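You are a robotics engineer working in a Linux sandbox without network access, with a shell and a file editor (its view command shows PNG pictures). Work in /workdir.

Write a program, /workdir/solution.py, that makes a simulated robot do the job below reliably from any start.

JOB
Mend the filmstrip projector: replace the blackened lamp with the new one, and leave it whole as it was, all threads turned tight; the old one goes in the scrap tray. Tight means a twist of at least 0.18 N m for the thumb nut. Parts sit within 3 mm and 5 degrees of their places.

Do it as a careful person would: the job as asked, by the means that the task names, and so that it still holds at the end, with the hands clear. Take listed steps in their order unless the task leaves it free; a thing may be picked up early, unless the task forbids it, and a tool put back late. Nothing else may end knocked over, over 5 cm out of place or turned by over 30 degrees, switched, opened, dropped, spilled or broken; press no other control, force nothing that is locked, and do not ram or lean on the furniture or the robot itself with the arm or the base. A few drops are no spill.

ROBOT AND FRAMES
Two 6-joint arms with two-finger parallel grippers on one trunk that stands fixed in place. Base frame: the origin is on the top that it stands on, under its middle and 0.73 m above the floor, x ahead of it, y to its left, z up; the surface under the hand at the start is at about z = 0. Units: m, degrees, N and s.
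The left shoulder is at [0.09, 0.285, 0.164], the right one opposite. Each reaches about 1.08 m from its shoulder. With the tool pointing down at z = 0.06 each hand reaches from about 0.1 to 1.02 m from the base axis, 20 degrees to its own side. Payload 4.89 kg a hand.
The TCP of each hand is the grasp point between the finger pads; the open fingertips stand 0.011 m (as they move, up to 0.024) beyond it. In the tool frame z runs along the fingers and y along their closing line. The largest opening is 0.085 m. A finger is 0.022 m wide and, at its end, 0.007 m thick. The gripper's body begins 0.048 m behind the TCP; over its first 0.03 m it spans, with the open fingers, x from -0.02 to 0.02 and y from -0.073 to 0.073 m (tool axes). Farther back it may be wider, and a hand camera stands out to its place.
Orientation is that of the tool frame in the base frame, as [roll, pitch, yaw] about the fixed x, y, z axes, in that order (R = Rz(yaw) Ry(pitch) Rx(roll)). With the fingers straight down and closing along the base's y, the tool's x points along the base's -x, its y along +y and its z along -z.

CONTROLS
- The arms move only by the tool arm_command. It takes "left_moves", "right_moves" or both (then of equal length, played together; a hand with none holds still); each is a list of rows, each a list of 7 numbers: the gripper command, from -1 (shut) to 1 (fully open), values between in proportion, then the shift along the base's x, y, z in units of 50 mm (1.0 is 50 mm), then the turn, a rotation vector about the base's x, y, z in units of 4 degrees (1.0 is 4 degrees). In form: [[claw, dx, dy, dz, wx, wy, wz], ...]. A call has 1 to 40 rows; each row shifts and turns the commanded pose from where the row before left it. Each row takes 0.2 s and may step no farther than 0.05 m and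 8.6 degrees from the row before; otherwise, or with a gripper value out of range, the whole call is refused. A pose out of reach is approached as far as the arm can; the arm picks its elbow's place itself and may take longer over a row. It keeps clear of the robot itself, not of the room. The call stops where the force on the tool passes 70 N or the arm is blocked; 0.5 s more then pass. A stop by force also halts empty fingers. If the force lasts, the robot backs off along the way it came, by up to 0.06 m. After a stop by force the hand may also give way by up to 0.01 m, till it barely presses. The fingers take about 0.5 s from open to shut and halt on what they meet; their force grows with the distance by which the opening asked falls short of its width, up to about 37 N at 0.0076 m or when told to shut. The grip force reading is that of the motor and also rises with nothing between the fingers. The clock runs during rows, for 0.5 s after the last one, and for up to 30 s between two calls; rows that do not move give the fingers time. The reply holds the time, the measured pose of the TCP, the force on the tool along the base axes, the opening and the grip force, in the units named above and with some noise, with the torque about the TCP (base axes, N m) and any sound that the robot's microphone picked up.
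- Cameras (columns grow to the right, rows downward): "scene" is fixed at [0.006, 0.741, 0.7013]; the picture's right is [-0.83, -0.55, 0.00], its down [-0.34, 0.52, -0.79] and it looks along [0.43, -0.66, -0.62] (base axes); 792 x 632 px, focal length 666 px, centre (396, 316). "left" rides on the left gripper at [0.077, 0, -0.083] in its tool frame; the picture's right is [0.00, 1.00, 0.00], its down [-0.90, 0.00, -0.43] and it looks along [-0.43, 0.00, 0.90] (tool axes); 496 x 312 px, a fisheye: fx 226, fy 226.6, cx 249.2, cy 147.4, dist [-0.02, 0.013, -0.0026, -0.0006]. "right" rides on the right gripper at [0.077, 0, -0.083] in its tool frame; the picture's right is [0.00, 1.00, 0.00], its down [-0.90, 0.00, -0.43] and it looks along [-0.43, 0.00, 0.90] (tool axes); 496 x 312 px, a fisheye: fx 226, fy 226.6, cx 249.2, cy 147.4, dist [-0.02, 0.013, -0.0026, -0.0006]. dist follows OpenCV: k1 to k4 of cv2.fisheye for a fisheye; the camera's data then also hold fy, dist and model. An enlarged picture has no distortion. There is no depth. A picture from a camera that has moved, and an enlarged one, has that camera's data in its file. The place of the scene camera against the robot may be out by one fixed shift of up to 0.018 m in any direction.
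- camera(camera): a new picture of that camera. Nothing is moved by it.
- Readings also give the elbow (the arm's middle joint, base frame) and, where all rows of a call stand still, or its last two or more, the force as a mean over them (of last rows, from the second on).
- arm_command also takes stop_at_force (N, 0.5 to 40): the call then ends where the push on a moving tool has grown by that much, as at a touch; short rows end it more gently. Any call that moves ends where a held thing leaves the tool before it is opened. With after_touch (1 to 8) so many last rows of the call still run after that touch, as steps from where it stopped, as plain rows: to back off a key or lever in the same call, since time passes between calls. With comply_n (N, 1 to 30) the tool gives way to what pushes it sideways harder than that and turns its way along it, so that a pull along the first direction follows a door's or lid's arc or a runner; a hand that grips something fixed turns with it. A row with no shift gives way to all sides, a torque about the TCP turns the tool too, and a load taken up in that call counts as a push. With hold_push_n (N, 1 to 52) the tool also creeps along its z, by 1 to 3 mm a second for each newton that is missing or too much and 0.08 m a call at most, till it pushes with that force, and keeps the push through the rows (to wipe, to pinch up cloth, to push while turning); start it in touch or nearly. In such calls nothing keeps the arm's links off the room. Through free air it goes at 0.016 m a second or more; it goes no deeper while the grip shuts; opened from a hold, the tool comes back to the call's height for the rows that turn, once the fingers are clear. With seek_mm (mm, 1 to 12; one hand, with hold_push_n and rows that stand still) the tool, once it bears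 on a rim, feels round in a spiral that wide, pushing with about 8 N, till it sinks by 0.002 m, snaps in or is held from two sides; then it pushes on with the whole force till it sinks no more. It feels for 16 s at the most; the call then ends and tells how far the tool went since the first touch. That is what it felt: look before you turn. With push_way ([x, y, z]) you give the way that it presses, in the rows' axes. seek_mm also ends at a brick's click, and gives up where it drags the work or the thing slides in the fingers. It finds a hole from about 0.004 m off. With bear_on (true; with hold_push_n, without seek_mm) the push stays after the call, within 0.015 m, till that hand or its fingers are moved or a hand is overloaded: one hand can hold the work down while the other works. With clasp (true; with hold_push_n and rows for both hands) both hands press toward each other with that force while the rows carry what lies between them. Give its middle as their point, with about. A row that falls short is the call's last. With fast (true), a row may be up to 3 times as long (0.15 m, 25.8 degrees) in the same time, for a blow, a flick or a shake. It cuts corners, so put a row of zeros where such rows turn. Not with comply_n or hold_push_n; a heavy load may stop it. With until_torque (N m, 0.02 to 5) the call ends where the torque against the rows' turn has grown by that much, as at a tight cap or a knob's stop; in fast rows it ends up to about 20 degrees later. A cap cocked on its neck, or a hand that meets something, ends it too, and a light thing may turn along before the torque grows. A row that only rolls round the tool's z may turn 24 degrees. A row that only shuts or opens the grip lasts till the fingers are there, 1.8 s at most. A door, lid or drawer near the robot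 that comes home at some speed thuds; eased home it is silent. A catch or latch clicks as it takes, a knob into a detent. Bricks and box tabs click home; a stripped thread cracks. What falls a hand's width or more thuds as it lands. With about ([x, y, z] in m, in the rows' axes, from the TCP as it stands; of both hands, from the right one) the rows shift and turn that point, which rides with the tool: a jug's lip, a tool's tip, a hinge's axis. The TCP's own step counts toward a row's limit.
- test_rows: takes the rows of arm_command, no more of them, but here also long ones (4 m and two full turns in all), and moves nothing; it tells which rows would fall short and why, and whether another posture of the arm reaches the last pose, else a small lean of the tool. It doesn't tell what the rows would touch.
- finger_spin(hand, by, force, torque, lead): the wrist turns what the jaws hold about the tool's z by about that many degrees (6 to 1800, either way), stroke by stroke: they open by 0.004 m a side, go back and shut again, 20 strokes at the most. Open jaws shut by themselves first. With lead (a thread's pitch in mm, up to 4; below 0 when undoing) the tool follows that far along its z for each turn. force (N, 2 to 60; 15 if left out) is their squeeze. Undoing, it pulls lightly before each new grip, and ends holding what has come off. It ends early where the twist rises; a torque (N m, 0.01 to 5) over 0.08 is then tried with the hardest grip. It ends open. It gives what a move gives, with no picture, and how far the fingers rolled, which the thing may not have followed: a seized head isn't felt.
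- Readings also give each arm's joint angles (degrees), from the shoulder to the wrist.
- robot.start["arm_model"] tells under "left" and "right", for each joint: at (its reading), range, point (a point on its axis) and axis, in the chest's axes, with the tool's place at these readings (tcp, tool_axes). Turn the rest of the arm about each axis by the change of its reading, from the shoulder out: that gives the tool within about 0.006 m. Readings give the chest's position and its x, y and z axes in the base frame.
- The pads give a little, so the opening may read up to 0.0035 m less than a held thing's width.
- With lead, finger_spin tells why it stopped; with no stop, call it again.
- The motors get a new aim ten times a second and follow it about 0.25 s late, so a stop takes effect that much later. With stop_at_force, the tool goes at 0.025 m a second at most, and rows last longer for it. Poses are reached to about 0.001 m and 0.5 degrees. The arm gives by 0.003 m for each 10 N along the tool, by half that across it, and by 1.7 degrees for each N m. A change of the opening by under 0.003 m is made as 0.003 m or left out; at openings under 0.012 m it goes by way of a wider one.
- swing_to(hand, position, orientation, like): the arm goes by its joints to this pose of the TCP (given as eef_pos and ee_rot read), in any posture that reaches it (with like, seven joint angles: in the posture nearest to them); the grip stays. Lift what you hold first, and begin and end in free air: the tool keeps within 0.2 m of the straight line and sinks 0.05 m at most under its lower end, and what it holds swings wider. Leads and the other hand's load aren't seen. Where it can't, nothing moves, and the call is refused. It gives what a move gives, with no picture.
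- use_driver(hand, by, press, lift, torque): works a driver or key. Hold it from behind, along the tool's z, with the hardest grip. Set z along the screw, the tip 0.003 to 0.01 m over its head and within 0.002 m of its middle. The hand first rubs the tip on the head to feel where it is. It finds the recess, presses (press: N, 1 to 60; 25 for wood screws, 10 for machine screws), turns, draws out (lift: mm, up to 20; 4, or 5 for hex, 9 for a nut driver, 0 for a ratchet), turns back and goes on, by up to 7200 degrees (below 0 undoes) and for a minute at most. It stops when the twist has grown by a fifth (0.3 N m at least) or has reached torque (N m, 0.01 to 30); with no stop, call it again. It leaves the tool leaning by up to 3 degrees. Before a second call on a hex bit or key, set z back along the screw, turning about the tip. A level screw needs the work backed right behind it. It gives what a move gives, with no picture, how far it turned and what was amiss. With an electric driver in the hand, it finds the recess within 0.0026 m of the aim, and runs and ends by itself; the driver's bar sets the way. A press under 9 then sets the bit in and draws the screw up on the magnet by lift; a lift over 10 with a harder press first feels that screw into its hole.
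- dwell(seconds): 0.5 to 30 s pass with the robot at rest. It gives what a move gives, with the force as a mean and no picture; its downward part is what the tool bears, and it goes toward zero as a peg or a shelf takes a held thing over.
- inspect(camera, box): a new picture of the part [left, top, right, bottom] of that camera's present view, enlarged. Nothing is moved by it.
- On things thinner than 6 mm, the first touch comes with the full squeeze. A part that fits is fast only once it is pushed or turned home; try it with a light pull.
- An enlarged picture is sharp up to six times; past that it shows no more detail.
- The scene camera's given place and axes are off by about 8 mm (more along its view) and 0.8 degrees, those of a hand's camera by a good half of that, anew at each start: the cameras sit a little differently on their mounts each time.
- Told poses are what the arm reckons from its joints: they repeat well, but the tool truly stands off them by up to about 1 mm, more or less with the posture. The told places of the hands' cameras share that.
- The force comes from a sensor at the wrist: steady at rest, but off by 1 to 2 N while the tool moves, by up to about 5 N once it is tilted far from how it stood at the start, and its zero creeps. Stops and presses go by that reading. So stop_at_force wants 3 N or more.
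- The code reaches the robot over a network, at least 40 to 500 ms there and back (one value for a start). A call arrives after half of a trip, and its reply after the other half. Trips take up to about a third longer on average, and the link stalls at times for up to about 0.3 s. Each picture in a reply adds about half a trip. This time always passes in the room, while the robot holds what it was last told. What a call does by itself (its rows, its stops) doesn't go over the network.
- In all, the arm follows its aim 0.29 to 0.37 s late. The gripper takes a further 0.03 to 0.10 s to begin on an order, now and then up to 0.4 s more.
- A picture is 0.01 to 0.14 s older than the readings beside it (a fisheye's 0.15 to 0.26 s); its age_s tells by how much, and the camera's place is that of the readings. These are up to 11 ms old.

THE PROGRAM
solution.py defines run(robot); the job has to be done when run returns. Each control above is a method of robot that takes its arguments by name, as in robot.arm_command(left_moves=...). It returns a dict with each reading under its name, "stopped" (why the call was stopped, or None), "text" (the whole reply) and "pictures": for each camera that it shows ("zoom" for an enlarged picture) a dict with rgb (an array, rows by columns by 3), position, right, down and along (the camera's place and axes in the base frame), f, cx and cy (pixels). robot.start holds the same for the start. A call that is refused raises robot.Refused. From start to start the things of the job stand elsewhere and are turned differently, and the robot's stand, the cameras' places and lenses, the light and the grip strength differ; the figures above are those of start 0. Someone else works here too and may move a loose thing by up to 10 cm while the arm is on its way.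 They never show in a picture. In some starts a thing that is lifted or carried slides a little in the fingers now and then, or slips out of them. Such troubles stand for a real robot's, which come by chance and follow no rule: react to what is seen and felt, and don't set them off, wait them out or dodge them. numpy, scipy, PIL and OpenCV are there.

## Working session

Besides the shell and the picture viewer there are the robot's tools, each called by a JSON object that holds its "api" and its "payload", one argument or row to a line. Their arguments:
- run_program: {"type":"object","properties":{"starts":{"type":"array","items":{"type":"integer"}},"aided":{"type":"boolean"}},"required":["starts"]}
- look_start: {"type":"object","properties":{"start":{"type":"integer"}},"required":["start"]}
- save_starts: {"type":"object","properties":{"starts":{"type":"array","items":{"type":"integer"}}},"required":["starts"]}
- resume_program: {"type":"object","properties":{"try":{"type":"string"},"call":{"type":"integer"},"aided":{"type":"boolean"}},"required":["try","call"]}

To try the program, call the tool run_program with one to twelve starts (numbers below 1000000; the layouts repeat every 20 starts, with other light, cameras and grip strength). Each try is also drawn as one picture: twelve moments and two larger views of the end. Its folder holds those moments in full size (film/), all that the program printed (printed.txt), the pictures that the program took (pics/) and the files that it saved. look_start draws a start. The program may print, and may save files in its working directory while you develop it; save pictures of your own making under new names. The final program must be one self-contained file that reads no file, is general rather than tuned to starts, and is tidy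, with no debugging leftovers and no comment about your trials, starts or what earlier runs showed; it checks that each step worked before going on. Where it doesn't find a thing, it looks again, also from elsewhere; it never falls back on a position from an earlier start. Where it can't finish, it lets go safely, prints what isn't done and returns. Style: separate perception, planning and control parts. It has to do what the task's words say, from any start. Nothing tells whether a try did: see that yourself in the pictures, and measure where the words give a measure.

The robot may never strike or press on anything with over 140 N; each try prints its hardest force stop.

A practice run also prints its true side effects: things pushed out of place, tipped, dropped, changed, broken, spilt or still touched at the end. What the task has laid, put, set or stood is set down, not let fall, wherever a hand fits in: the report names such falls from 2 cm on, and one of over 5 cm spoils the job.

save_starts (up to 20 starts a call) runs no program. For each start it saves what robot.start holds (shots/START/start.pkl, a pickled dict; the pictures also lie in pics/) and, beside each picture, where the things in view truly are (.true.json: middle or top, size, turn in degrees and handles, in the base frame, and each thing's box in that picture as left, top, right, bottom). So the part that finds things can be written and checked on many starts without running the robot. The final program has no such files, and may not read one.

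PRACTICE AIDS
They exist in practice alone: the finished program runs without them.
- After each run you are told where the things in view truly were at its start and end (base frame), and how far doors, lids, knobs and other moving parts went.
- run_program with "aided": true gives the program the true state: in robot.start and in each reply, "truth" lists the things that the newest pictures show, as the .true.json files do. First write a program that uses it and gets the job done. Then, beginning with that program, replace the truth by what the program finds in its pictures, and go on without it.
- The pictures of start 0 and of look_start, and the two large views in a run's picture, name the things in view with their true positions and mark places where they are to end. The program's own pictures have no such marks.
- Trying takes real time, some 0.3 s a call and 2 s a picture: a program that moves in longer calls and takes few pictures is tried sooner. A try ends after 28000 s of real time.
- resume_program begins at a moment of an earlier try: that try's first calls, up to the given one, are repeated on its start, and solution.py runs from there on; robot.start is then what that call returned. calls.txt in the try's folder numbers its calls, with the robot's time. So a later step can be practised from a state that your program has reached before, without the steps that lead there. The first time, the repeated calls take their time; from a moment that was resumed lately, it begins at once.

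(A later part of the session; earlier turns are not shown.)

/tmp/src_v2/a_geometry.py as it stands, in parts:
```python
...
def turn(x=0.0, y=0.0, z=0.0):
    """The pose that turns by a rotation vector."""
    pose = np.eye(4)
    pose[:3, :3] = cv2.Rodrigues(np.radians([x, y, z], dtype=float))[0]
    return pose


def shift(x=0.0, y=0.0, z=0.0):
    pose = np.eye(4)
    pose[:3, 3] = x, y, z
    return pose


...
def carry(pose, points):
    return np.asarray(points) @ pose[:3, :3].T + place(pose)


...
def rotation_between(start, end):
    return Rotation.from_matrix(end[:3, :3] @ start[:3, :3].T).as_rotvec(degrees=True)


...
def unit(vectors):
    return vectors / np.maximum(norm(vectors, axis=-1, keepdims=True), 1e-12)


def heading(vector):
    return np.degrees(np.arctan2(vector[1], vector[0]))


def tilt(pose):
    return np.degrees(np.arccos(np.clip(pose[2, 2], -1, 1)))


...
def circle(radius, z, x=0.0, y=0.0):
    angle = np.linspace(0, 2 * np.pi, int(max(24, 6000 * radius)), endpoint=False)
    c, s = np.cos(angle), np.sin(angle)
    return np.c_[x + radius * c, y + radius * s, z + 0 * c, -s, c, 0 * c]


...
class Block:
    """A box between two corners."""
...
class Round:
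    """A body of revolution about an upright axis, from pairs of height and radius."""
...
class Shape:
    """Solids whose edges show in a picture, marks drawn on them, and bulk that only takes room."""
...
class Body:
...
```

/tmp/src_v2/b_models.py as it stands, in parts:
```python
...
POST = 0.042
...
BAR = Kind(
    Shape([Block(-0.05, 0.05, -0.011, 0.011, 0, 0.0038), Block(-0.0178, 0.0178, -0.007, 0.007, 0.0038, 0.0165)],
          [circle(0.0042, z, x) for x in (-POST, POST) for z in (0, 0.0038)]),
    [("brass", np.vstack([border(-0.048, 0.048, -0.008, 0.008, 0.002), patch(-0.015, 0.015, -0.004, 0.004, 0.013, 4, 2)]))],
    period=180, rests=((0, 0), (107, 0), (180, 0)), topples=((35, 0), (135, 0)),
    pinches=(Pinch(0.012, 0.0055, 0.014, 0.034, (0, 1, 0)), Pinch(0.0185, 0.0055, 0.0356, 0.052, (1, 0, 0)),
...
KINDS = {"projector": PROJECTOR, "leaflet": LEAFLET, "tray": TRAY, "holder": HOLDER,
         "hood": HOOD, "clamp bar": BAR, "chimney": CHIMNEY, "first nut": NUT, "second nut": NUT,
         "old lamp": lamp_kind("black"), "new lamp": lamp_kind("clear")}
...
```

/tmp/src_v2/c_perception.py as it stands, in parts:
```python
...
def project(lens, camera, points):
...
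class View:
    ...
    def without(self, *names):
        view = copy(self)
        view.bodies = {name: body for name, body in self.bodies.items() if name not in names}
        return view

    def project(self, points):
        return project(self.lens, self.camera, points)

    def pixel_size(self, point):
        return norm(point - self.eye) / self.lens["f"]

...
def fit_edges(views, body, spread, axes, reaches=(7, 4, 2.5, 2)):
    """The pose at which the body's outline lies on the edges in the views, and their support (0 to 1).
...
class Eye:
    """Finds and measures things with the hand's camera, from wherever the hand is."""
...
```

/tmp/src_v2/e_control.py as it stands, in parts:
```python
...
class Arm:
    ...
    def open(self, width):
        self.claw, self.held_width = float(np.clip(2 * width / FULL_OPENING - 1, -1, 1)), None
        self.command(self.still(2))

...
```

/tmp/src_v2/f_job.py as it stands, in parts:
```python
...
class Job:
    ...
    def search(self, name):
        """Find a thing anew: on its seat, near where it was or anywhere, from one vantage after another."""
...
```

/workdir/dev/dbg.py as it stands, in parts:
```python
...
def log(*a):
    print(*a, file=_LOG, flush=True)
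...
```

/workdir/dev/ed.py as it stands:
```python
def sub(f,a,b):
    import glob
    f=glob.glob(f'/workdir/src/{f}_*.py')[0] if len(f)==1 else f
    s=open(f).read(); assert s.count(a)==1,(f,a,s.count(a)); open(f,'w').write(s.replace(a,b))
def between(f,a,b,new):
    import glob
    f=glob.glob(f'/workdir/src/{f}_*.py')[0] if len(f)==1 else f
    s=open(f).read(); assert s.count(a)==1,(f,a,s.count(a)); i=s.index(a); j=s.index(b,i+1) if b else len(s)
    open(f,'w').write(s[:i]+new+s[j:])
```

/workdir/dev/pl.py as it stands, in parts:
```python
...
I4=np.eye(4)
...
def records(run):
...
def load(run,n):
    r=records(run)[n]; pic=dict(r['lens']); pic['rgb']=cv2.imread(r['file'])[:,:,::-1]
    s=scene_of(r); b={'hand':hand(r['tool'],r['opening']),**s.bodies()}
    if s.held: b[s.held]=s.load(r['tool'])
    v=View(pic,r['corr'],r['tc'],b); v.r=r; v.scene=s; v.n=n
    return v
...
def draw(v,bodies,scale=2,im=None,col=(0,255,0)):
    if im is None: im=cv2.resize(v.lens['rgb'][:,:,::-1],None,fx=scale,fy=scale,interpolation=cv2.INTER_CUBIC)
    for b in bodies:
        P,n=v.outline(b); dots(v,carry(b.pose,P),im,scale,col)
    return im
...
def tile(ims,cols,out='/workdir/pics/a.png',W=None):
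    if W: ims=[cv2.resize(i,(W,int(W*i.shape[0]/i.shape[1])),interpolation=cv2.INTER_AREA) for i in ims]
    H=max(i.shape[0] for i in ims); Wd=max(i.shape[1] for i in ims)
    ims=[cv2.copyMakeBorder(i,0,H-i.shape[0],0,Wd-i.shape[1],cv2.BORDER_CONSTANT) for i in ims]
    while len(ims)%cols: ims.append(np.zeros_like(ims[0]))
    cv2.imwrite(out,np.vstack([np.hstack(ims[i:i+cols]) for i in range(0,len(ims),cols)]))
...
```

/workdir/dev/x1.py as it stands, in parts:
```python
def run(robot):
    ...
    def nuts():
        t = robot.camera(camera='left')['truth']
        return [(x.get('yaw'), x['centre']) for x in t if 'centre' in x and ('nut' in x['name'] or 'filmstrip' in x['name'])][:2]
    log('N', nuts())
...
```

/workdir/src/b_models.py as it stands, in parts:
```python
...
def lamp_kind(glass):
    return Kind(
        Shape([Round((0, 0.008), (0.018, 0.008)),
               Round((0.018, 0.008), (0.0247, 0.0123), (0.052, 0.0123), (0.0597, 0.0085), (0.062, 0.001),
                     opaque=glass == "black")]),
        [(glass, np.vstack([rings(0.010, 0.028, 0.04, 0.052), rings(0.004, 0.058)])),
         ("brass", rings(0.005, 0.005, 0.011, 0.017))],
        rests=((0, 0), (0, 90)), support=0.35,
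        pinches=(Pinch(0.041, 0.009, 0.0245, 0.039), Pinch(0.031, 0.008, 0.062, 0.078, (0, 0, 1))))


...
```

View /workdir/pics/a.png

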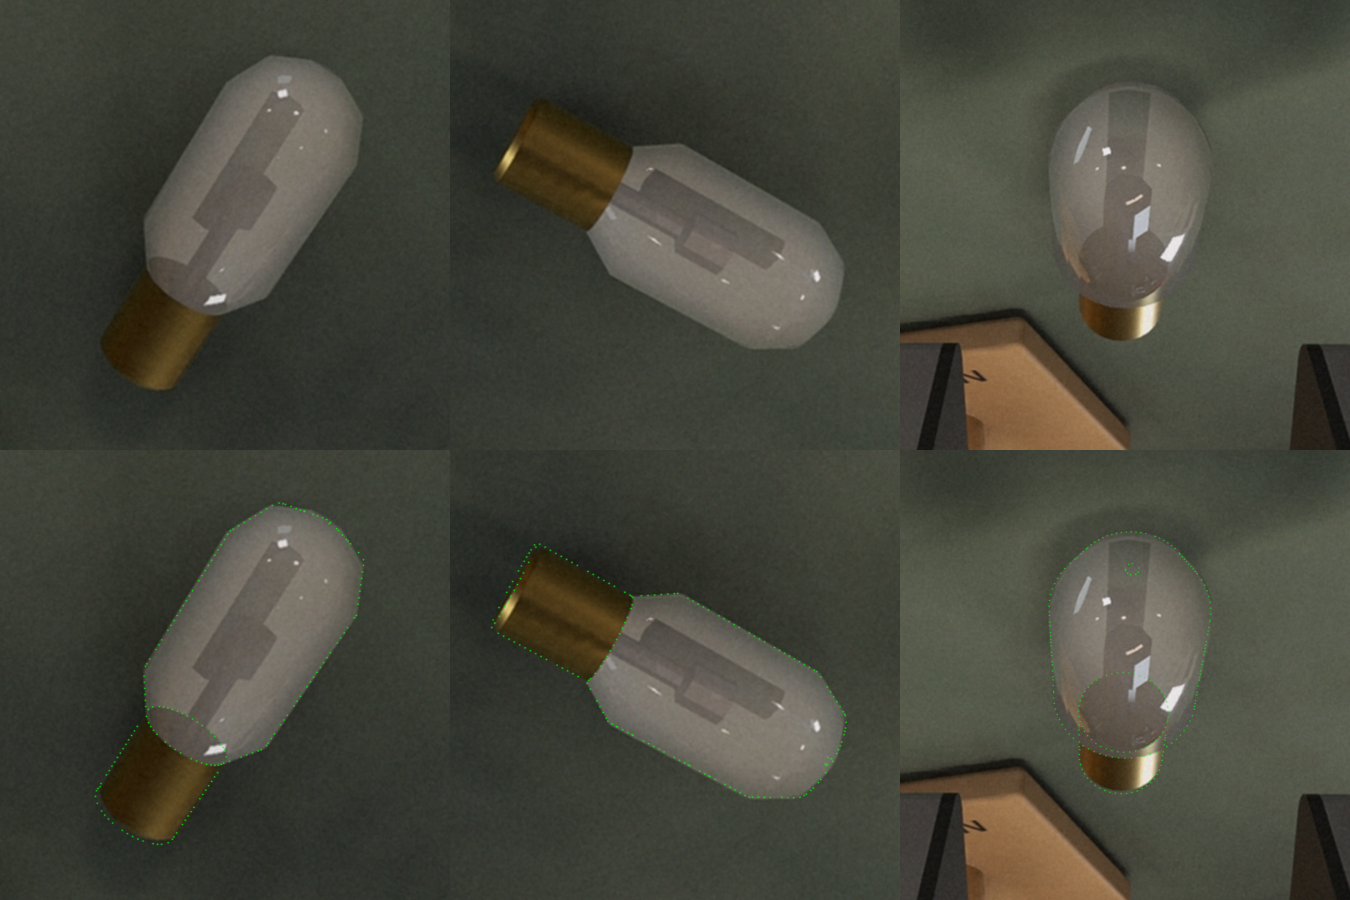

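```bash
cd /workdir && cat > /tmp/lampset.py <<'E'
exec(open('/workdir/dev/pl.py').read())
import re
def items(runs,kinds,name):
    out=[]
    for run in runs:
        R=records(run); ns=sorted(R)
        for l in open(glob.glob(f'/workdir/runs/{run}')[0]+'/log.txt'):
            m=re.match(r'\s+(measure|make_out|load|finds_seated) (\d+) '+name+' (True|False)',l)
            if m and m[1] in kinds: out.append((run,int(m[2]),m[1],m[3]=='True',l))
    return out
def after(run,n):
    R=records(run); ns=[k for k in sorted(R) if k>n]; return R[ns[0]] if ns else None
RUNS=['021_start%d'%i for i in (0,1,4,5,6,7,8,9,10,11,12,13)]
E
cat > /tmp/t7.py <<'E'
exec(open('/tmp/lampset.py').read())
I=items(RUNS,('make_out',),'new lamp')
seen={}; S=[]
for run,n,k,ok,l in I:
    seen[run]=seen.get(run,0)+1
    if seen[run]<=4 and ok:
        v=load(run,n).without('new lamp'); T=after(run,n)['poses']['new lamp']; tr=[t for t in v.r['truth'] if 'new lamp' in t['name'] and 'centre' in t][0]
        S.append((v,T,tr))
print(len(S))
def shape(rb=0.008,z0=0,rn=0.008,zn=0.018,zs=0.0247,rg=0.0123,zt=0.052,z2=0.0597,r2=0.0085,zl=0.062):
    return Shape([Round((z0,rb),(zn,rb)),Round((zn,rn),(zs,rg),(zt,rg),(z2,r2),(zl,0.001),opaque=False)])
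def ev(**k):
    sh=shape(**k); r=[]
    for v,T,tr in S:
        P,s=fit_edges([v],Body(sh,T),Eye.LOOSE,I4); r.append((s,tilt(P)-tr['tilt'],1000*(carry(P,(0,0,0.031))[2]-tr['centre'][2])))
    r=np.array(r); print(k,'sup %.3f tilt %.1f+-%.1f z %.1f+-%.1f'%(r[:,0].mean(),r[:,1].mean(),r[:,1].std(),r[:,2].mean(),r[:,2].std()))
ev()
for rb in (0.0077,0.0075,0.0073): ev(rb=rb,rn=rb)
ev(rb=0.0075,rn=0.008); ev(rb=0.0075,rn=0.0075,z0=0.0005); ev(rb=0.0075,rn=0.0075,z0=0.001); ev(rb=0.0075,rn=0.0075,rg=0.0125); ev(rb=0.0075,rn=0.0075,rg=0.0121)
E
time python /tmp/t7.py
```

```text
40
{} sup 0.685 tilt -2.8+-2.4 z 1.7+-1.5
{'rb': 0.0077, 'rn': 0.0077} sup 0.710 tilt -1.1+-2.8 z 2.0+-1.6
{'rb': 0.0075, 'rn': 0.0075} sup 0.676 tilt -0.4+-2.9 z 2.8+-1.4
{'rb': 0.0073, 'rn': 0.0073} sup 0.640 tilt -0.9+-2.7 z 2.4+-1.5
{'rb': 0.0075, 'rn': 0.008} sup 0.672 tilt -1.0+-2.6 z 2.0+-1.6
{'rb': 0.0075, 'rn': 0.0075, 'z0': 0.0005} sup 0.704 tilt -0.1+-2.3 z 2.9+-1.1
{'rb': 0.0075, 'rn': 0.0075, 'z0': 0.001} sup 0.713 tilt 0.4+-2.0 z 3.2+-0.9
{'rb': 0.0075, 'rn': 0.0075, 'rg': 0.0125} sup 0.665 tilt -0.8+-2.2 z 1.1+-1.1
{'rb': 0.0075, 'rn': 0.0075, 'rg': 0.0121} sup 0.657 tilt -1.1+-3.8 z 3.6+-2.0
real	0m9.143s
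user	0m8.349s
sys	0m0.586s
```

```bash
cd /workdir && cat > /tmp/t7.py <<'E'
exec(open('/tmp/lampset.py').read())
seen={}; S=[]
for run,n,k,ok,l in items(RUNS,('make_out','measure'),'new lamp'):
    seen[run,k]=seen.get((run,k),0)+1
    if seen[run,k]<=(3 if k=='make_out' else 4) and ok:
        v=load(run,n).without('new lamp'); T=after(run,n)['poses']['new lamp'].copy(); tr=[t for t in v.r['truth'] if 'new lamp' in t['name'] and 'centre' in t]
        if not tr: continue
        tr=tr[0]
        piv=shift(*carry(T,(0,0,0.031)))
        if tr['tilt']>45:
            ax=unit(np.cross((0,0,1),T[:3,2])); T=piv@turn(*ax*(tr['tilt']-tilt(T)))@inv(piv)@T
        zc=tr['centre'][2]; zc=0.0123 if zc<0.0135 else 0.0223 if 0.0215<zc<0.0235 else zc
        T=shift(z=zc-piv[2,3])@T
        S.append((v,T,tr))
print(len(S))
def shape(p):
    return Shape([Round((p['z0'],p['r0']),(p['z0']+p['bev'],p['rb']),(p['zn'],p['rb'])),Round((p['zn'],p['rn']),(p['zs'],p['rg']),(p['zt'],p['rg']),(p['z2'],p['r2']),(p['zl'],0.001),opaque=False)])
def ev(p,spread=Eye.FLAT):
    sh=shape(p); r=[]
    for v,T,tr in S:
        P,s=fit_edges([v],Body(sh,T),spread,I4,reaches=(4,2.5,2) if spread is Eye.FLAT else (7,4,2.5,2)); r.append((s,tilt(P)-tr['tilt'] if tr['tilt']>45 else 0,1000*(carry(P,(0,0,0.031))[2]-carry(T,(0,0,0.031))[2])))
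    return np.array(r)
p=dict(z0=0.0002,r0=0.007,bev=0.001,rb=0.0076,rn=0.0076,zn=0.018,zs=0.0247,rg=0.0123,zt=0.052,z2=0.0597,r2=0.0085,zl=0.062)
best=ev(p)[:,0].mean(); print(best)
for step in (0.0004,0.0002):
    for k in p:
        for d in (step,-step):
            imp=False
            while True:
                q=dict(p); q[k]+=d
                if q['bev']<1e-4: break
                s=ev(q)[:,0].mean()
                if s>best+0.0005: p,best,imp=q,s,True
                else: break
            if imp: break
    print(round(best,3),{k:round(v,4) for k,v in p.items()})
r=ev(p,Eye.LOOSE); print(r.mean(0),r.std(0),np.sort(ev(p)[:,0])[:8])
E
time python /tmp/t7.py
```

```text
67
0.5220359868747492
0.658 {'z0': -0.0002, 'r0': 0.0066, 'bev': 0.001, 'rb': 0.008, 'rn': 0.008, 'zn': 0.0176, 'zs': 0.0243, 'rg': 0.0127, 'zt': 0.0516, 'z2': 0.0597, 'r2': 0.0085, 'zl': 0.0624}
0.717 {'z0': -0.0006, 'r0': 0.0066, 'bev': 0.0012, 'rb': 0.008, 'rn': 0.008, 'zn': 0.0176, 'zs': 0.0247, 'rg': 0.0125, 'zt': 0.052, 'z2': 0.0595, 'r2': 0.0087, 'zl': 0.0624}
[ 0.7379 -0.1945  0.2174] [0.0708 0.4708 0.6718] [0.529  0.5449 0.5658 0.5679 0.5746 0.5891 0.5913 0.5992]
real	1m17.576s
user	1m16.466s
sys	0m0.471s
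```

```bash
cd /workdir && cp /tmp/lampset.py dev/logset.py
python - <<'E'
exec(open('dev/ed.py').read())
sub('b','''Shape([Round((0, 0.008), (0.018, 0.008)),
               Round((0.018, 0.008), (0.0247, 0.0123), (0.052, 0.0123), (0.0597, 0.0085), (0.062, 0.001),''','''Shape([Round((0, 0.0066), (0.0012, 0.008), (0.018, 0.008)),
               Round((0.018, 0.008), (0.0251, 0.0125), (0.0524, 0.0125), (0.0599, 0.0087), (0.0627, 0.001),''')
E
cat > /tmp/t9.py <<'E'
exec(open('/workdir/dev/logset.py').read())
ims=[]
for name in ('clamp bar','first nut','chimney','hood'):
    I=[i for i in items(['021_start1'],('measure','load'),name) if i[3]]
    pick=[I[0],[i for i in I if i[2]=='load'][-1],[i for i in I if i[2]=='measure'][-1 if name!='first nut' else 5]]
    for run,n,k,ok,l in pick:
        v=load(run,n); a=after(run,n); sh=KINDS[name].shape
        T=v.r['tool']@a['in_hand'] if k=='load' else a['poses'][name]
        v=v.without(name); sc=3; im=draw(v,[Body(sh,T)],sc); m=carry(T,sh.middle)
        u=(v.project(m)*sc).astype(int); h=int((sh.radius+0.004)/v.pixel_size(m)*sc); ims.append(cv2.resize(cv2.getRectSubPix(im,(2*h,2*h),tuple(map(float,u))),(480,480),interpolation=cv2.INTER_AREA))
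tile(ims[0::3]+ims[1::3]+ims[2::3],4)
E
python /tmp/t9.py
```

```text
(no output)
```

View /workdir/pics/a.png

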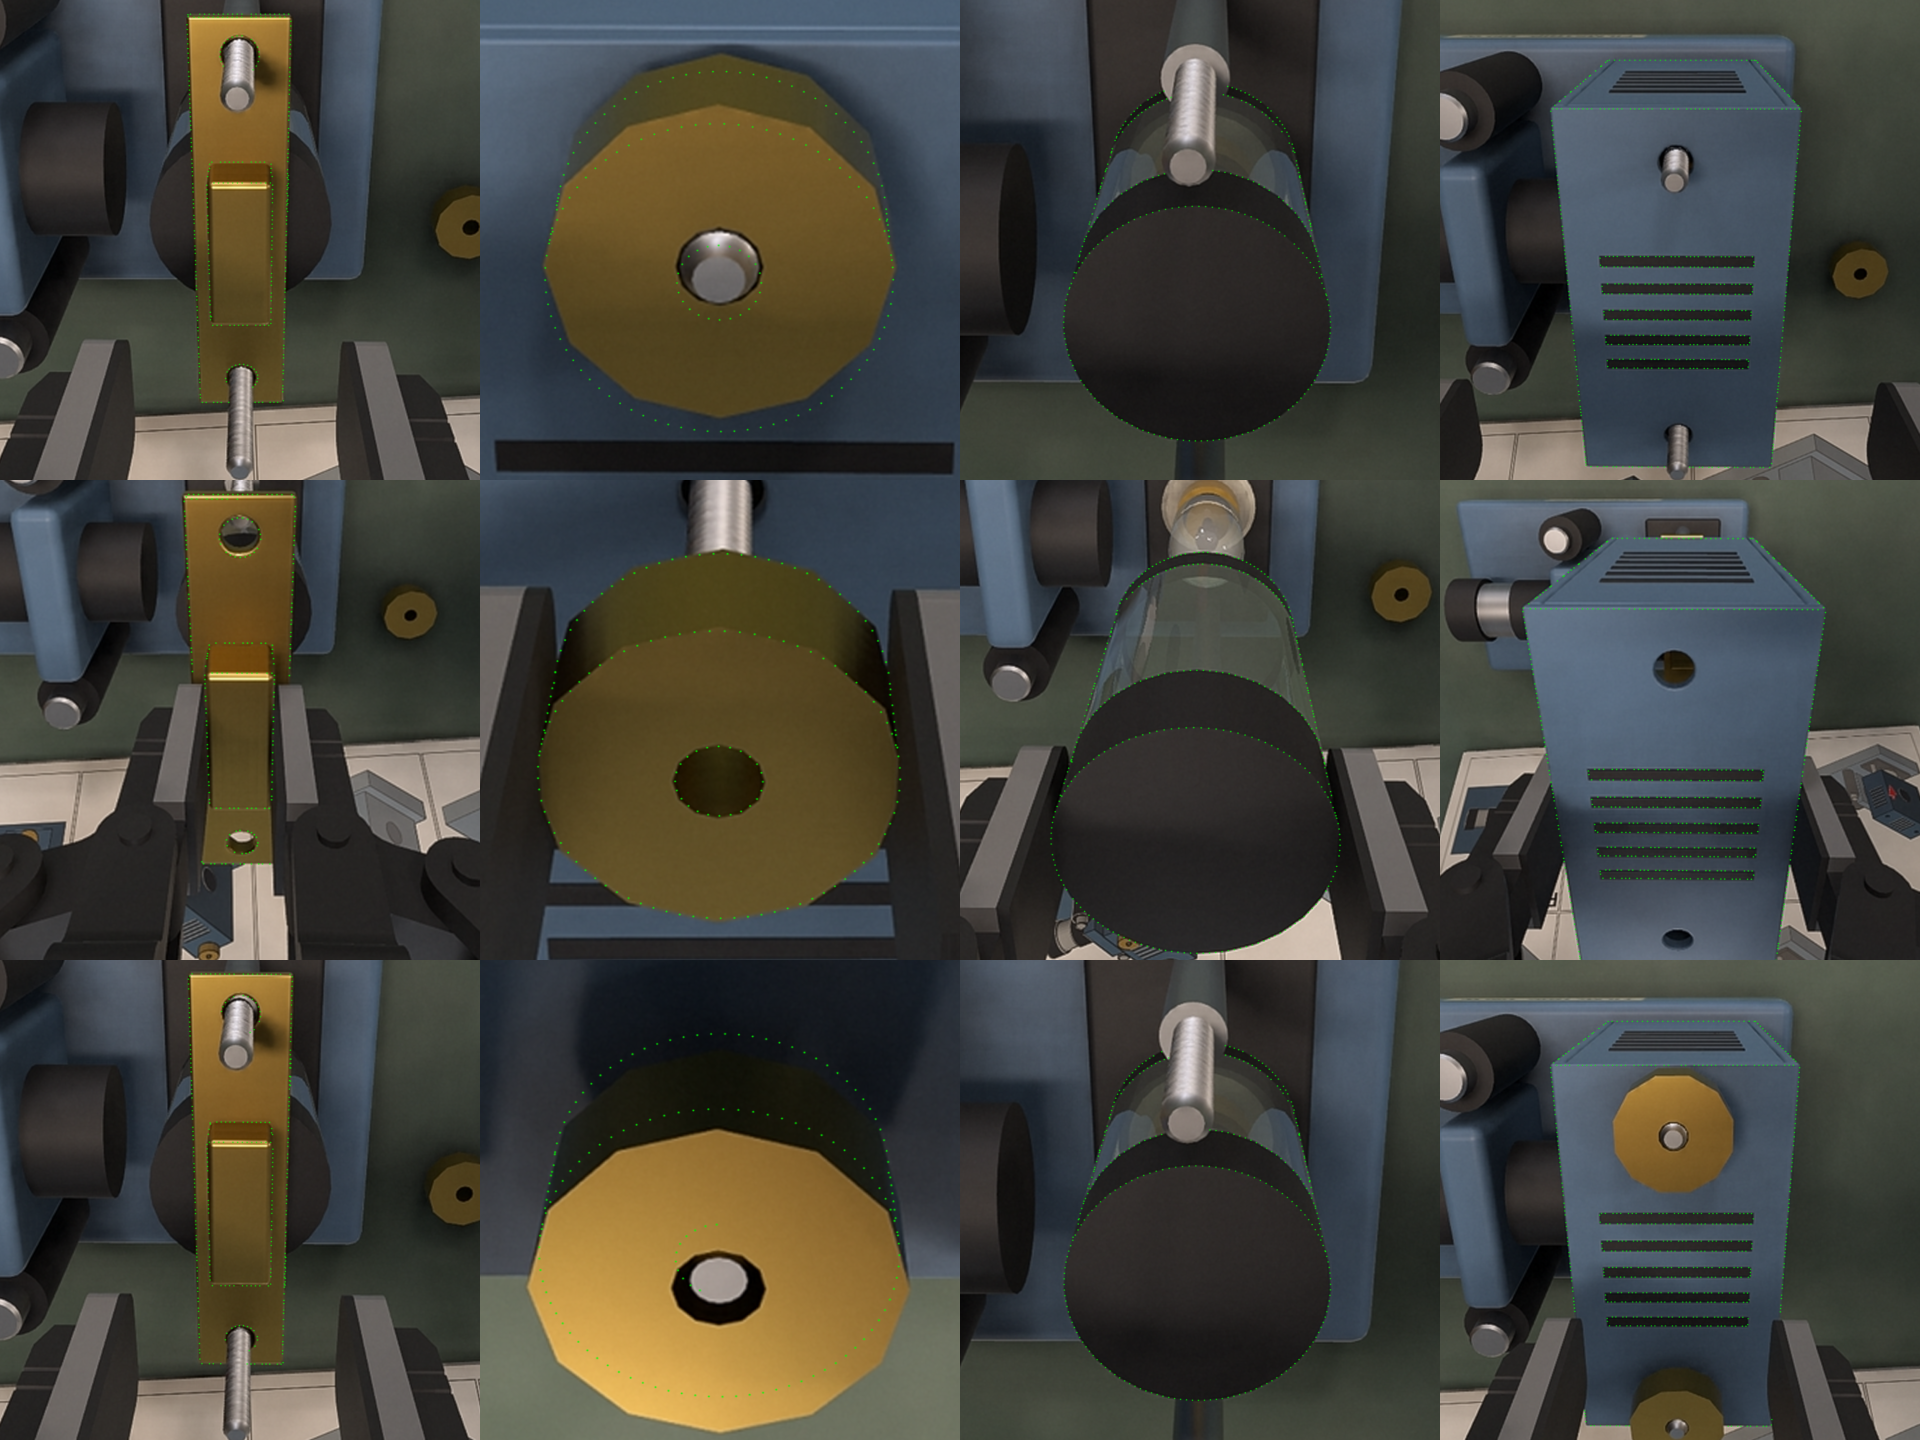

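```bash
cd /workdir && cat > dev/ins.py <<'E'
import re,glob,sys
for d in sorted(glob.glob('/workdir/runs/%s*'%sys.argv[1])):
    L=open(d+'/log.txt').read().split('\n'); step=0
    for i,l in enumerate(L):
        if l.startswith('=='): step=int(l.split()[1])
        if step>=11 and l.startswith('   load') and L[i-1].startswith('   measure') and 'projector' in L[i-1] and 'stop_at_force' in L[i+1]:
            pe=re.search(r'ERR (\[.*?\])',L[i-1]); le=re.search(r'load \d+ (.*?) (True|False) sup (\S+) moved (\[.*?\]) (\[.*?\])(?: ERR (\[.*?\]))?',l)
            f=lambda s:[float(x) for x in s.strip('[]').split()] if s else [9,9,9]
            rel=[round(a-b,1) for a,b in zip(f(le[6]),f(pe[1] if pe else None))]
            first=[x for x in L[:i][::-1] if x.startswith('   load')]
            m0=[re.search(r'moved (\[.*?\]) (\[.*?\])',x) for x in first[:2]]
            t=L[i+3]; m=re.search(r'l \[(.*?)\] \[.*?\] F (\[.*?\])',t)
            print(d[-6:].strip('_star'),le[1][:9].ljust(9),le[3],'rel',rel,'take',f(m0[1][1])[::2],f(m0[1][2])[1],'z',m[1].split()[-1] if m else '', m[2] if m else '','SEEK' if 'seek' in L[i+4] else '')
E
python dev/ins.py 021 | sort -k2,3 -s | cut -c1-130
```

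```text
0 chimney   0.63 rel [0.9, -0.4, 1.1] take [0.6, 0.0] 0.3 z 0.1181 [0.8, 1.1, 2.3] 
9 chimney   0.67 rel [0.9, -0.3, 1.3] take [0.6, -0.4] -0.1 z 0.1184 [0.5, 0.9, 0.6] 
11 chimney   0.71 rel [0.9, -1.2, 0.4] take [0.5, -0.8] 0.1 z 0.1188 [0.3, 0.5, 2.1] 
13 chimney   0.72 rel [1.0, 0.2, 0.7] take [0.0, -0.9] 0.1 z 0.1175 [0.6, -0.6, 0.5] 
1 chimney   0.73 rel [0.4, 0.2, 0.6] take [0.1, -0.7] -0.1 z 0.1182 [-0.2, 0.4, 1.5] 
12 chimney   0.73 rel [0.4, -0.2, 1.5] take [0.4, -0.4] 0.2 z 0.1182 [0.2, -0.6, 1.8] 
4 chimney   0.73 rel [0.2, -0.1, 0.5] take [-0.5, -0.4] -0.1 z 0.1176 [0.6, 0.5, 1.8] 
0 clamp bar 0.66 rel [1.4, -0.5, -1.5] take [-0.2, 0.3] -0.6 z 0.1414 [0.0, 1.3, 0.6] 
1 clamp bar 0.68 rel [2.5, 0.3, -2.2] take [-1.3, 2.1] -1.1 z 0.1542 [1.2, 0.5, -1.4] SEEK
1 clamp bar 0.67 rel [2.1, 0.0, -1.8] take [-0.5, -0.6] -1.1 z 0.168 [0.5, 0.9, -1.3] SEEK
11 clamp bar 0.69 rel [1.9, -0.1, -2.3] take [-0.4, 0.6] -1.2 z 0.1435 [-0.2, 0.6, 0.0] 
12 clamp bar 0.67 rel [2.4, -0.7, -2.4] take [-1.2, 0.7] -0.6 z 0.1425 [0.1, -0.8, 1.5] 
13 clamp bar 0.67 rel [1.8, 0.2, -1.8] take [-0.9, 0.3] -0.3 z 0.1765 [-0.6, 0.2, -1.1] SEEK
4 clamp bar 0.58 rel [1.0, -0.6, -1.8] take [-0.7, 1.0] -1.2 z 0.1421 [0.8, 0.0, 1.5] 
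9 clamp bar 0.70 rel [1.8, 0.3, -2.2] take [-0.7, 1.2] -0.7 z 0.1427 [0.3, 0.1, -0.3] 
0 first nut 0.58 rel [0.1, -0.8, 0.7] take [0.1, -0.5] 0.5 z 0.1666 [-0.6, 0.9, 1.2] 
1 first nut 0.68 rel [1.4, 0.7, 0.9] take [0.3, -0.5] -0.2 z 0.1661 [0.7, 1.2, 0.9] 
11 first nut 0.65 rel [-0.1, 0.1, 1.2] take [0.9, -1.4] 0.3 z 0.1669 [0.3, 0.4, 2.2] 
12 first nut 0.68 rel [1.2, -0.7, 0.2] take [0.1, -0.5] -0.1 z 0.1675 [0.8, -0.3, 1.9] 
13 first nut 0.61 rel [0.4, 0.1, 0.5] take [0.2, -1.3] 0.5 z 0.1745 [-0.9, 0.0, -0.2] SEEK
4 first nut 0.64 rel [0.2, -0.6, 0.3] take [0.1, -0.6] -0.1 z 0.1668 [1.2, -0.5, 1.8] 
9 first nut 0.62 rel [1.1, -0.4, 0.6] take [0.6, -0.7] -0.7 z 0.1669 [0.1, 1.5, 0.4] 
0 hood      0.79 rel [1.1, -1.0, 0.4] take [0.7, -0.2] 0.3 z 0.1351 [-0.1, 1.0, -1.4] 
11 hood      0.80 rel [0.9, -0.6, 0.2] take [0.3, -0.4] -0.0 z 0.1352 [0.0, 0.3, -1.1] 
9 hood      0.80 rel [0.6, -1.0, 0.1] take [0.4, -0.3] 0.1 z 0.139 [0.3, 0.5, -2.9] 
13 hood      0.81 rel [0.1, 0.9, 0.4] take [-0.7, -0.7] -0.1 z 0.1353 [-1.1, 0.2, -1.6] 
1 hood      0.82 rel [1.6, -0.8, -0.1] take [0.1, -0.0] 0.0 z 0.1351 [0.2, 0.3, -1.1] 
12 hood      0.82 rel [1.5, -1.3, 0.8] take [0.1, -0.1] 0.1 z 0.1355 [0.7, -0.7, -1.8] 
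4 hood      0.82 rel [-0.2, -0.1, 1.2] take [-0.2, -0.5] -0.3 z 0.1343 [0.9, 0.0, -1.4] 
0 new lamp  0.50 rel [-0.4, -0.5, 2.2] take [0.6, -0.5] -0.0 z 0.1007 [-0.4, 0.6, 2.0] 
1 new lamp  0.60 rel [0.7, -0.6, -0.1] take [0.2, -0.6] 0.0 z 0.0992 [0.1, 0.1, 2.3] 
11 new lamp  0.62 rel [0.6, -0.3, 1.5] take [0.6, -0.9] -0.3 z 0.1001 [0.3, -0.2, 2.2] 
12 new lamp  0.60 rel [1.0, 0.0, -0.4] take [0.8, -0.6] -0.0 z 0.0998 [0.3, -0.7, 0.6] 
13 new lamp  0.59 rel [1.2, 1.0, -0.7] take [0.6, -2.2] -0.9 z 0.1091 [-0.8, 0.4, -0.2] SEEK
4 new lamp  0.59 rel [0.3, -0.4, -0.7] take [0.4, -1.8] -1.1 z 0.099 [0.9, 0.0, 2.2] 
9 new lamp  0.53 rel [1.0, 0.1, -0.2] take [1.0, -0.6] -0.1 z 0.0994 [0.0, 0.2, 1.0] 
0 second nu 0.59 rel [0.7, -0.8, 0.7] take [-0.7, -0.3] -0.5 z 0.166 [0.1, 0.9, 0.9] 
1 second nu 0.69 rel [0.4, -0.5, 0.4] take [0.4, -0.6] 0.2 z 0.1666 [0.1, 0.9, 1.5] 
11 second nu 0.64 rel [0.5, 0.2, 0.2] take [-0.2, -0.9] 0.1 z 0.167 [-0.1, 0.4, 1.7] 
12 second nu 0.64 rel [0.2, -0.1, -0.0] take [0.4, -0.5] 0.2 z 0.1665 [0.4, -1.5, 1.1] 
13 second nu 0.62 rel [0.0, 1.7, 0.7] take [0.8, -1.0] 0.7 z 0.1669 [-0.8, 0.7, 1.0] 
4 second nu 0.63 rel [0.1, 0.7, 0.5] take [-0.1, -0.3] 0.8 z 0.1668 [1.4, 0.4, 1.0] 
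9 second nu 0.64 rel [0.4, -1.0, 0.5] take [-0.1, -0.7] -0.4 z 0.1666 [0.0, 1.5, 1.0] 
```

```bash
cd /workdir && cat > /tmp/t10.py <<'E'
import re,glob,collections,numpy as np
np.set_printoptions(precision=1,suppress=True)
D=collections.defaultdict(list)
for d in sorted(glob.glob('/workdir/runs/021*')):
    L=open(d+'/log.txt').read().split('\n'); step=0
    for i,l in enumerate(L):
        if l.startswith('=='): step=int(l.split()[1])
        m=re.match(r'   (measure|load) \d+ (.*?) True sup (\S+) .*ERR \[(.*?)\]',l)
        if m and step>=5:
            z=re.search(r'\((\S+) (\S+) (\S+)\) yaw',l)
            key=(m[1],m[2].replace('first ','').replace('second ',''), ('step%d'%step if m[2]=='projector' else ('high' if float(z[3])>20 else 'table') if z else ''))
            D[key].append([float(m[3])*100]+[float(x) for x in m[4].split()])
for k in sorted(D):
    a=np.array(D[k]); print(k,len(a),np.median(a,0),a.std(0)[1:])
E
python /tmp/t10.py
```

```text
('load', 'chimney', '') 37 [73.   0.   0.3  1.2] [0.4 0.5 0.4]
('load', 'clamp bar', '') 42 [67.   1.3  0.2 -1.8] [0.5 0.5 0.5]
('load', 'hood', '') 37 [82.   0.   0.1  0.5] [0.5 0.4 0.3]
('load', 'new lamp', '') 21 [59.   0.1  0.2  0.5] [0.5 0.4 0.9]
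('load', 'nut', '') 74 [64.   0.   0.3  0.6] [0.5 0.4 0.5]
('load', 'old lamp', '') 16 [52.5 -0.3  0.2  1.3] [0.5 0.6 0.4]
('measure', 'chimney', 'high') 15 [80.   0.   0.3  0.4] [0.6 0.4 0.2]
('measure', 'chimney', 'table') 15 [83.  -0.1  0.3  0.1] [0.7 0.4 0.1]
('measure', 'clamp bar', 'high') 16 [67.   0.3  0.3 -0.2] [0.5 0.5 0.6]
('measure', 'clamp bar', 'table') 18 [69.5  0.4  0.2 -1. ] [0.6 0.5 0.3]
('measure', 'hood', 'high') 23 [88.   0.   0.1  0.4] [0.5 0.5 0.2]
('measure', 'hood', 'table') 15 [87.   0.1  0.3  0.3] [0.6 0.3 0.1]
('measure', 'new lamp', 'high') 7 [51.   0.1  0.6  0.4] [0.6 0.4 0.2]
('measure', 'new lamp', 'table') 7 [49.   0.3  0.3  0. ] [0.6 0.5 0. ]
('measure', 'nut', 'high') 129 [59.  -0.3  0.2  0.3] [0.7 0.5 0.6]
('measure', 'nut', 'table') 47 [62.   0.2  0.2  0. ] [0.4 0.8 0.1]
('measure', 'old lamp', 'high') 8 [51.   0.1  0.5  0.3] [0.7 0.5 0.3]
('measure', 'old lamp', 'table') 16 [47.5  0.7  0.4  0. ] [0.6 0.5 0.1]
('measure', 'projector', 'step10') 8 [59.  -0.3  0.1  0.3] [0.4 0.4 0.2]
('measure', 'projector', 'step11') 14 [60.  -0.4  0.6  0.4] [0.5 0.5 0.3]
('measure', 'projector', 'step12') 14 [60.  -0.6  0.6  0.3] [0.3 0.6 0.3]
('measure', 'projector', 'step13') 17 [61.  -0.7  0.4  0.2] [0.5 0.5 0.3]
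('measure', 'projector', 'step14') 14 [60.5 -0.6  0.8  0.1] [0.7 0.9 0.3]
('measure', 'projector', 'step15') 14 [52.  -0.5  0.3  0.1] [0.6 0.5 0.3]
('measure', 'projector', 'step16') 18 [69.  -0.2  0.3  0.1] [0.6 0.8 0.4]
('measure', 'projector', 'step17') 7 [59.   0.1  0.2  0.1] [0.5 0.8 0.4]
('measure', 'projector', 'step5') 19 [48.  -0.2  0.3  0. ] [0.5 0.5 0.4]
('measure', 'projector', 'step6') 8 [66.  -0.6  0.5  0.1] [0.5 0.8 0.1]
('measure', 'projector', 'step7') 10 [58.5 -0.4  0.   0.2] [0.4 0.5 0.1]
('measure', 'projector', 'step8') 8 [60.  -0.3  0.3  0.2] [0.4 0.5 0.2]
('measure', 'projector', 'step9') 8 [59.  -0.4  0.   0.2] [0.5 0.5 0.2]
('measure', 'tray', 'table') 15 [55.   1.9 -0.3 -1. ] [1.1 1.3 0.1]
```

```bash
cd /workdir && cat > dev/dims.py <<'E'
exec(open('/workdir/dev/logset.py').read())
def descend(p,ev,steps=(0.0004,0.0002),keys=None):
    best=ev(p); print('start %.3f'%best,flush=True)
    for step in steps:
        for k in keys or p:
            for d in (step,-step):
                imp=False
                for _ in range(6):
                    q=dict(p); q[k]+=d; s=ev(q)
                    if s>best+0.0005: p,best,imp=q,s,True
                    else: break
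                if imp: break
        print(round(best,3),{k:round(v,4) for k,v in p.items()},flush=True)
    return p
def logged_pose(l):
    m=re.search(r'\((\S+) (\S+) (\S+)\) yaw (\S+)',l); return shift(float(m[1])/1000,float(m[2])/1000,float(m[3])/1000)@turn(z=float(m[4]))
E
cat > /tmp/t11.py <<'E'
exec(open('/workdir/dev/dims.py').read())
name='clamp bar'; S=[]
for run,n,k,ok,l in items(RUNS,('measure','load'),name):
    if not ok: continue
    v=load(run,n).without(name)
    if k=='measure':
        T=logged_pose(l)
        if 'tilt 0.' not in l: continue
        if T[2,3]<0.02: T[2,3]=0; S.append((v,T,'table'))
        elif abs(T[2,3]-.1115)<.002: T[2,3]=0; S.append((v,T,'seat'))
    else: S.append((v,v.r['tool']@after(run,n)['in_hand'],'load'))
S=[s for s in S if s[2]!='load']+[s for s in S if s[2]=='load'][::3]
print(len(S))
def shape(p):
    return Shape([Block(-p['L'],p['L'],-p['W'],p['W'],0,p['t']),Block(-p['bl'],p['bl'],-p['bw'],p['bw'],p['t'],p['top'])],[circle(p['r'],z,x) for x in (-p['P'],p['P']) for z in (0,p['t'])])
def fits(p):
    sh=shape(p)
    return [fit_edges([v],Body(sh,shift(z=p['seat']*(k=='seat'))@T),Eye.FLAT if k!='load' else Eye.PINCHED,I4 if k!='load' else v.r['tool'],reaches=(4,2.5,2)) for v,T,k in S]
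p=dict(L=.05,W=.011,t=.0038,bl=.0178,bw=.007,top=.0165,r=.0042,P=.042,seat=.1115)
p=descend(p,lambda p:np.mean([s for _,s in fits(p)]),steps=(.0004,.0002,.0002))
for kk in ('table','seat','load'):
    e=[]
    for (v,T,k),(P,s) in zip(S,fits(p)):
        tr=[t for t in v.r['truth'] if 'bar' in t['name'] and 'centre' in t]
        if k==kk and tr: e.append(np.r_[1000*(carry(P,(0,0,0.009))-tr[0]['centre']),s])
    print(kk,np.mean(e,0),np.std(e,0))
print(tr)
E
cat > /tmp/t12.py <<'E'
exec(open('/workdir/dev/dims.py').read())
name='projector'; S=[]
for run,n,k,ok,l in items(['021_start%d'%i for i in (0,1,4,9,11,12,13)],('measure',),name):
    if ok: T=logged_pose(l); T[2,3]=0; S.append((run,n,T))
S=[(load(r,n).without(name),T) for r,n,T in S[::4]]
print(len(S))
def shape(p):
    return Shape([Block(-p['bx'],p['bx'],-0.155,p['by'],0,p['bz']),Block(-p['px'],p['px'],-p['py'],p['py'],p['bz'],p['pz']),
           *(Round((p['pz'],p['r1']),(p['z1'],p['r1']),x=x) for x in (-p['P'],p['P'])),
           *(Round((p['z1'],p['r2']),(p['top']-.001,p['r2']),(p['top'],p['r3']),x=x) for x in (-p['P'],p['P'])),
           *(Round((p['bz'],p['sr']),(p['sz'],p['sr']),x=x,y=p['sy']) for x in (-p['sx'],p['sx'])),
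           *(Round((p['sz'],p['kr']),(p['kz'],p['kr']-.0003),x=x,y=p['sy']) for x in (-p['sx'],p['sx']))],
          bulk=[Block(-0.031,0.031,-0.072,-0.057,0.028,0.107),Block(-0.019,0.019,-0.150,-0.030,0.055,0.094),Round((0.036,0.018),(0.042,0.018)),Round((0.042,0.011),(0.052,0.011))])
def fits(p):
    sh=shape(p); return [fit_edges([v],Body(sh,T),Eye.FLAT,I4,reaches=(3,2)) for v,T in S]
p=dict(bx=.0622,by=.0445,bz=.028,px=.0505,py=.0245,pz=.036,r1=.005,z1=.112,P=.042,r2=.003,top=.150,r3=.002,sr=.012,sz=.092,sy=-.068,sx=.046,kr=.0068,kz=.102)
def rep(p):
    e=[np.r_[1000*(carry(P,(0,-0.055,0.075))-[t for t in v.r['truth'] if 'filmstrip' in t['name'] and 'centre' in t][0]['centre']),s] for (v,T),(P,s) in zip(S,fits(p))]
    print(np.mean(e,0),np.std(e,0))
rep(p)
p=descend(p,lambda p:np.mean([s for _,s in fits(p)]),steps=(.0005,.00025))
rep(p)
E
(OMP_NUM_THREADS=1 timeout 560 python /tmp/t12.py > /tmp/t12.out 2>&1 &) ; OMP_NUM_THREADS=1 timeout 500 python /tmp/t11.py; sleep 200; cat /tmp/t12.out
```

```text
45
start 0.676
0.699 {'L': 0.05, 'W': 0.011, 't': 0.0038, 'bl': 0.0178, 'bw': 0.007, 'top': 0.0157, 'r': 0.0038, 'P': 0.0424, 'seat': 0.1111}
0.709 {'L': 0.05, 'W': 0.011, 't': 0.0038, 'bl': 0.0178, 'bw': 0.0072, 'top': 0.0157, 'r': 0.004, 'P': 0.0426, 'seat': 0.1111}
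0.709 {'L': 0.05, 'W': 0.011, 't': 0.0038, 'bl': 0.0178, 'bw': 0.0072, 'top': 0.0157, 'r': 0.004, 'P': 0.0426, 'seat': 0.1111}
table [ 0.4095  0.2906 -0.0489  0.7261] [0.4818 0.5218 0.0537 0.0579]
seat [0.6423 0.4227 0.0718 0.7249] [0.5275 0.4679 0.0389 0.025 ]
load [ 1.1677  0.3824 -0.4669  0.6715] [0.4244 0.5802 0.4255 0.0437]
[{'name': 'brass clamp bar', 'centre': [0.343, 0.32, 0.039], 'size': [0.022, 0.1, 0.017], 'yaw': -89.0, 'tilt': 0, 'foot_top_z': [0.03, 0.047]}]
37
[-0.5565  0.2743  0.0584  0.6008] [0.4749 0.764  0.0638 0.053 ]
start 0.601
0.664 {'bx': 0.0622, 'by': 0.045, 'bz': 0.027, 'px': 0.051, 'py': 0.0255, 'pz': 0.0355, 'r1': 0.005, 'z1': 0.112, 'P': 0.042, 'r2': 0.003, 'top': 0.1505, 'r3': 0.002, 'sr': 0.012, 'sz': 0.0925, 'sy': -0.068, 'sx': 0.046, 'kr': 0.0073, 'kz': 0.1015}
```

```bash
cd /workdir && cat > /tmp/t13.py <<'E'
exec(open('/workdir/dev/dims.py').read())
name='clamp bar'; S=[]
for run,n,k,ok,l in items(RUNS,('load',),name):
    v=load(run,n).without(name); S.append((v,v.r['tool']@after(run,n)['in_hand']))
def ev(tag,sh):
    e=[]
    for v,T in S:
        P,s=fit_edges([v],Body(sh,T),Eye.PINCHED,v.r['tool']); tr=[t for t in v.r['truth'] if 'bar' in t['name'] and 'centre' in t]
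        if tr: e.append(np.r_[1000*(carry(P,(0,0,0.0085))-tr[0]['centre']),rotation_between(I4,turn(z=-heading(P[:3,0]))@P)[1]*np.sign(P[0,0]),s])
    print(tag,np.round(np.mean(e,0),2),np.round(np.std(e,0),2)); return P
holes=lambda r=.004,t=.004:[circle(r,z,x) for x in (-POST,POST) for z in (0,t)]
blk=Block(-0.018,0.018,-0.007,0.007,0.004,0.017)
ev('old',BAR.shape)
for t in (.004,.0035,.003):
    ev('plate %g'%t,Shape([Block(-.05,.05,-.011,.011,0,t)],holes(t=t),[blk]))
sh=Shape([Block(-.05,.05,-.011,.011,0,.004)],holes(),[blk]); P=ev('',sh)
v=S[-1][0]; sc=5; im=draw(v,[Body(sh,P)],sc); ims=[]
for x in (-.036,0,.04):
    m=carry(P,(x*np.sign(P[0,0]),0,.004)); u=(v.project(m)*sc).astype(int); h=int(.02/v.pixel_size(m)*sc); ims.append(cv2.resize(cv2.getRectSubPix(im,(2*h,2*h),tuple(map(float,u))),(600,600),interpolation=cv2.INTER_AREA))
tile(ims,3)
E
python /tmp/t13.py; cat /tmp/t12.out
```

```text
old [ 1.13  0.24 -1.28 -0.4   0.66] [0.54 0.52 0.51 0.55 0.03]
plate 0.004 [ 0.61  0.24 -1.24 -0.7   0.78] [0.67 0.52 0.51 0.99 0.04]
plate 0.0035 [ 0.71  0.24 -0.75 -0.61  0.8 ] [0.68 0.52 0.54 1.   0.03]
plate 0.003 [ 0.72  0.26  0.05 -0.27  0.82] [0.67 0.52 0.62 0.91 0.03]
 [ 0.61  0.24 -1.24 -0.7   0.78] [0.67 0.52 0.51 0.99 0.04]
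37
[-0.5565  0.2743  0.0584  0.6008] [0.4749 0.764  0.0638 0.053 ]
start 0.601
0.664 {'bx': 0.0622, 'by': 0.045, 'bz': 0.027, 'px': 0.051, 'py': 0.0255, 'pz': 0.0355, 'r1': 0.005, 'z1': 0.112, 'P': 0.042, 'r2': 0.003, 'top': 0.1505, 'r3': 0.002, 'sr': 0.012, 'sz': 0.0925, 'sy': -0.068, 'sx': 0.046, 'kr': 0.0073, 'kz': 0.1015}
```

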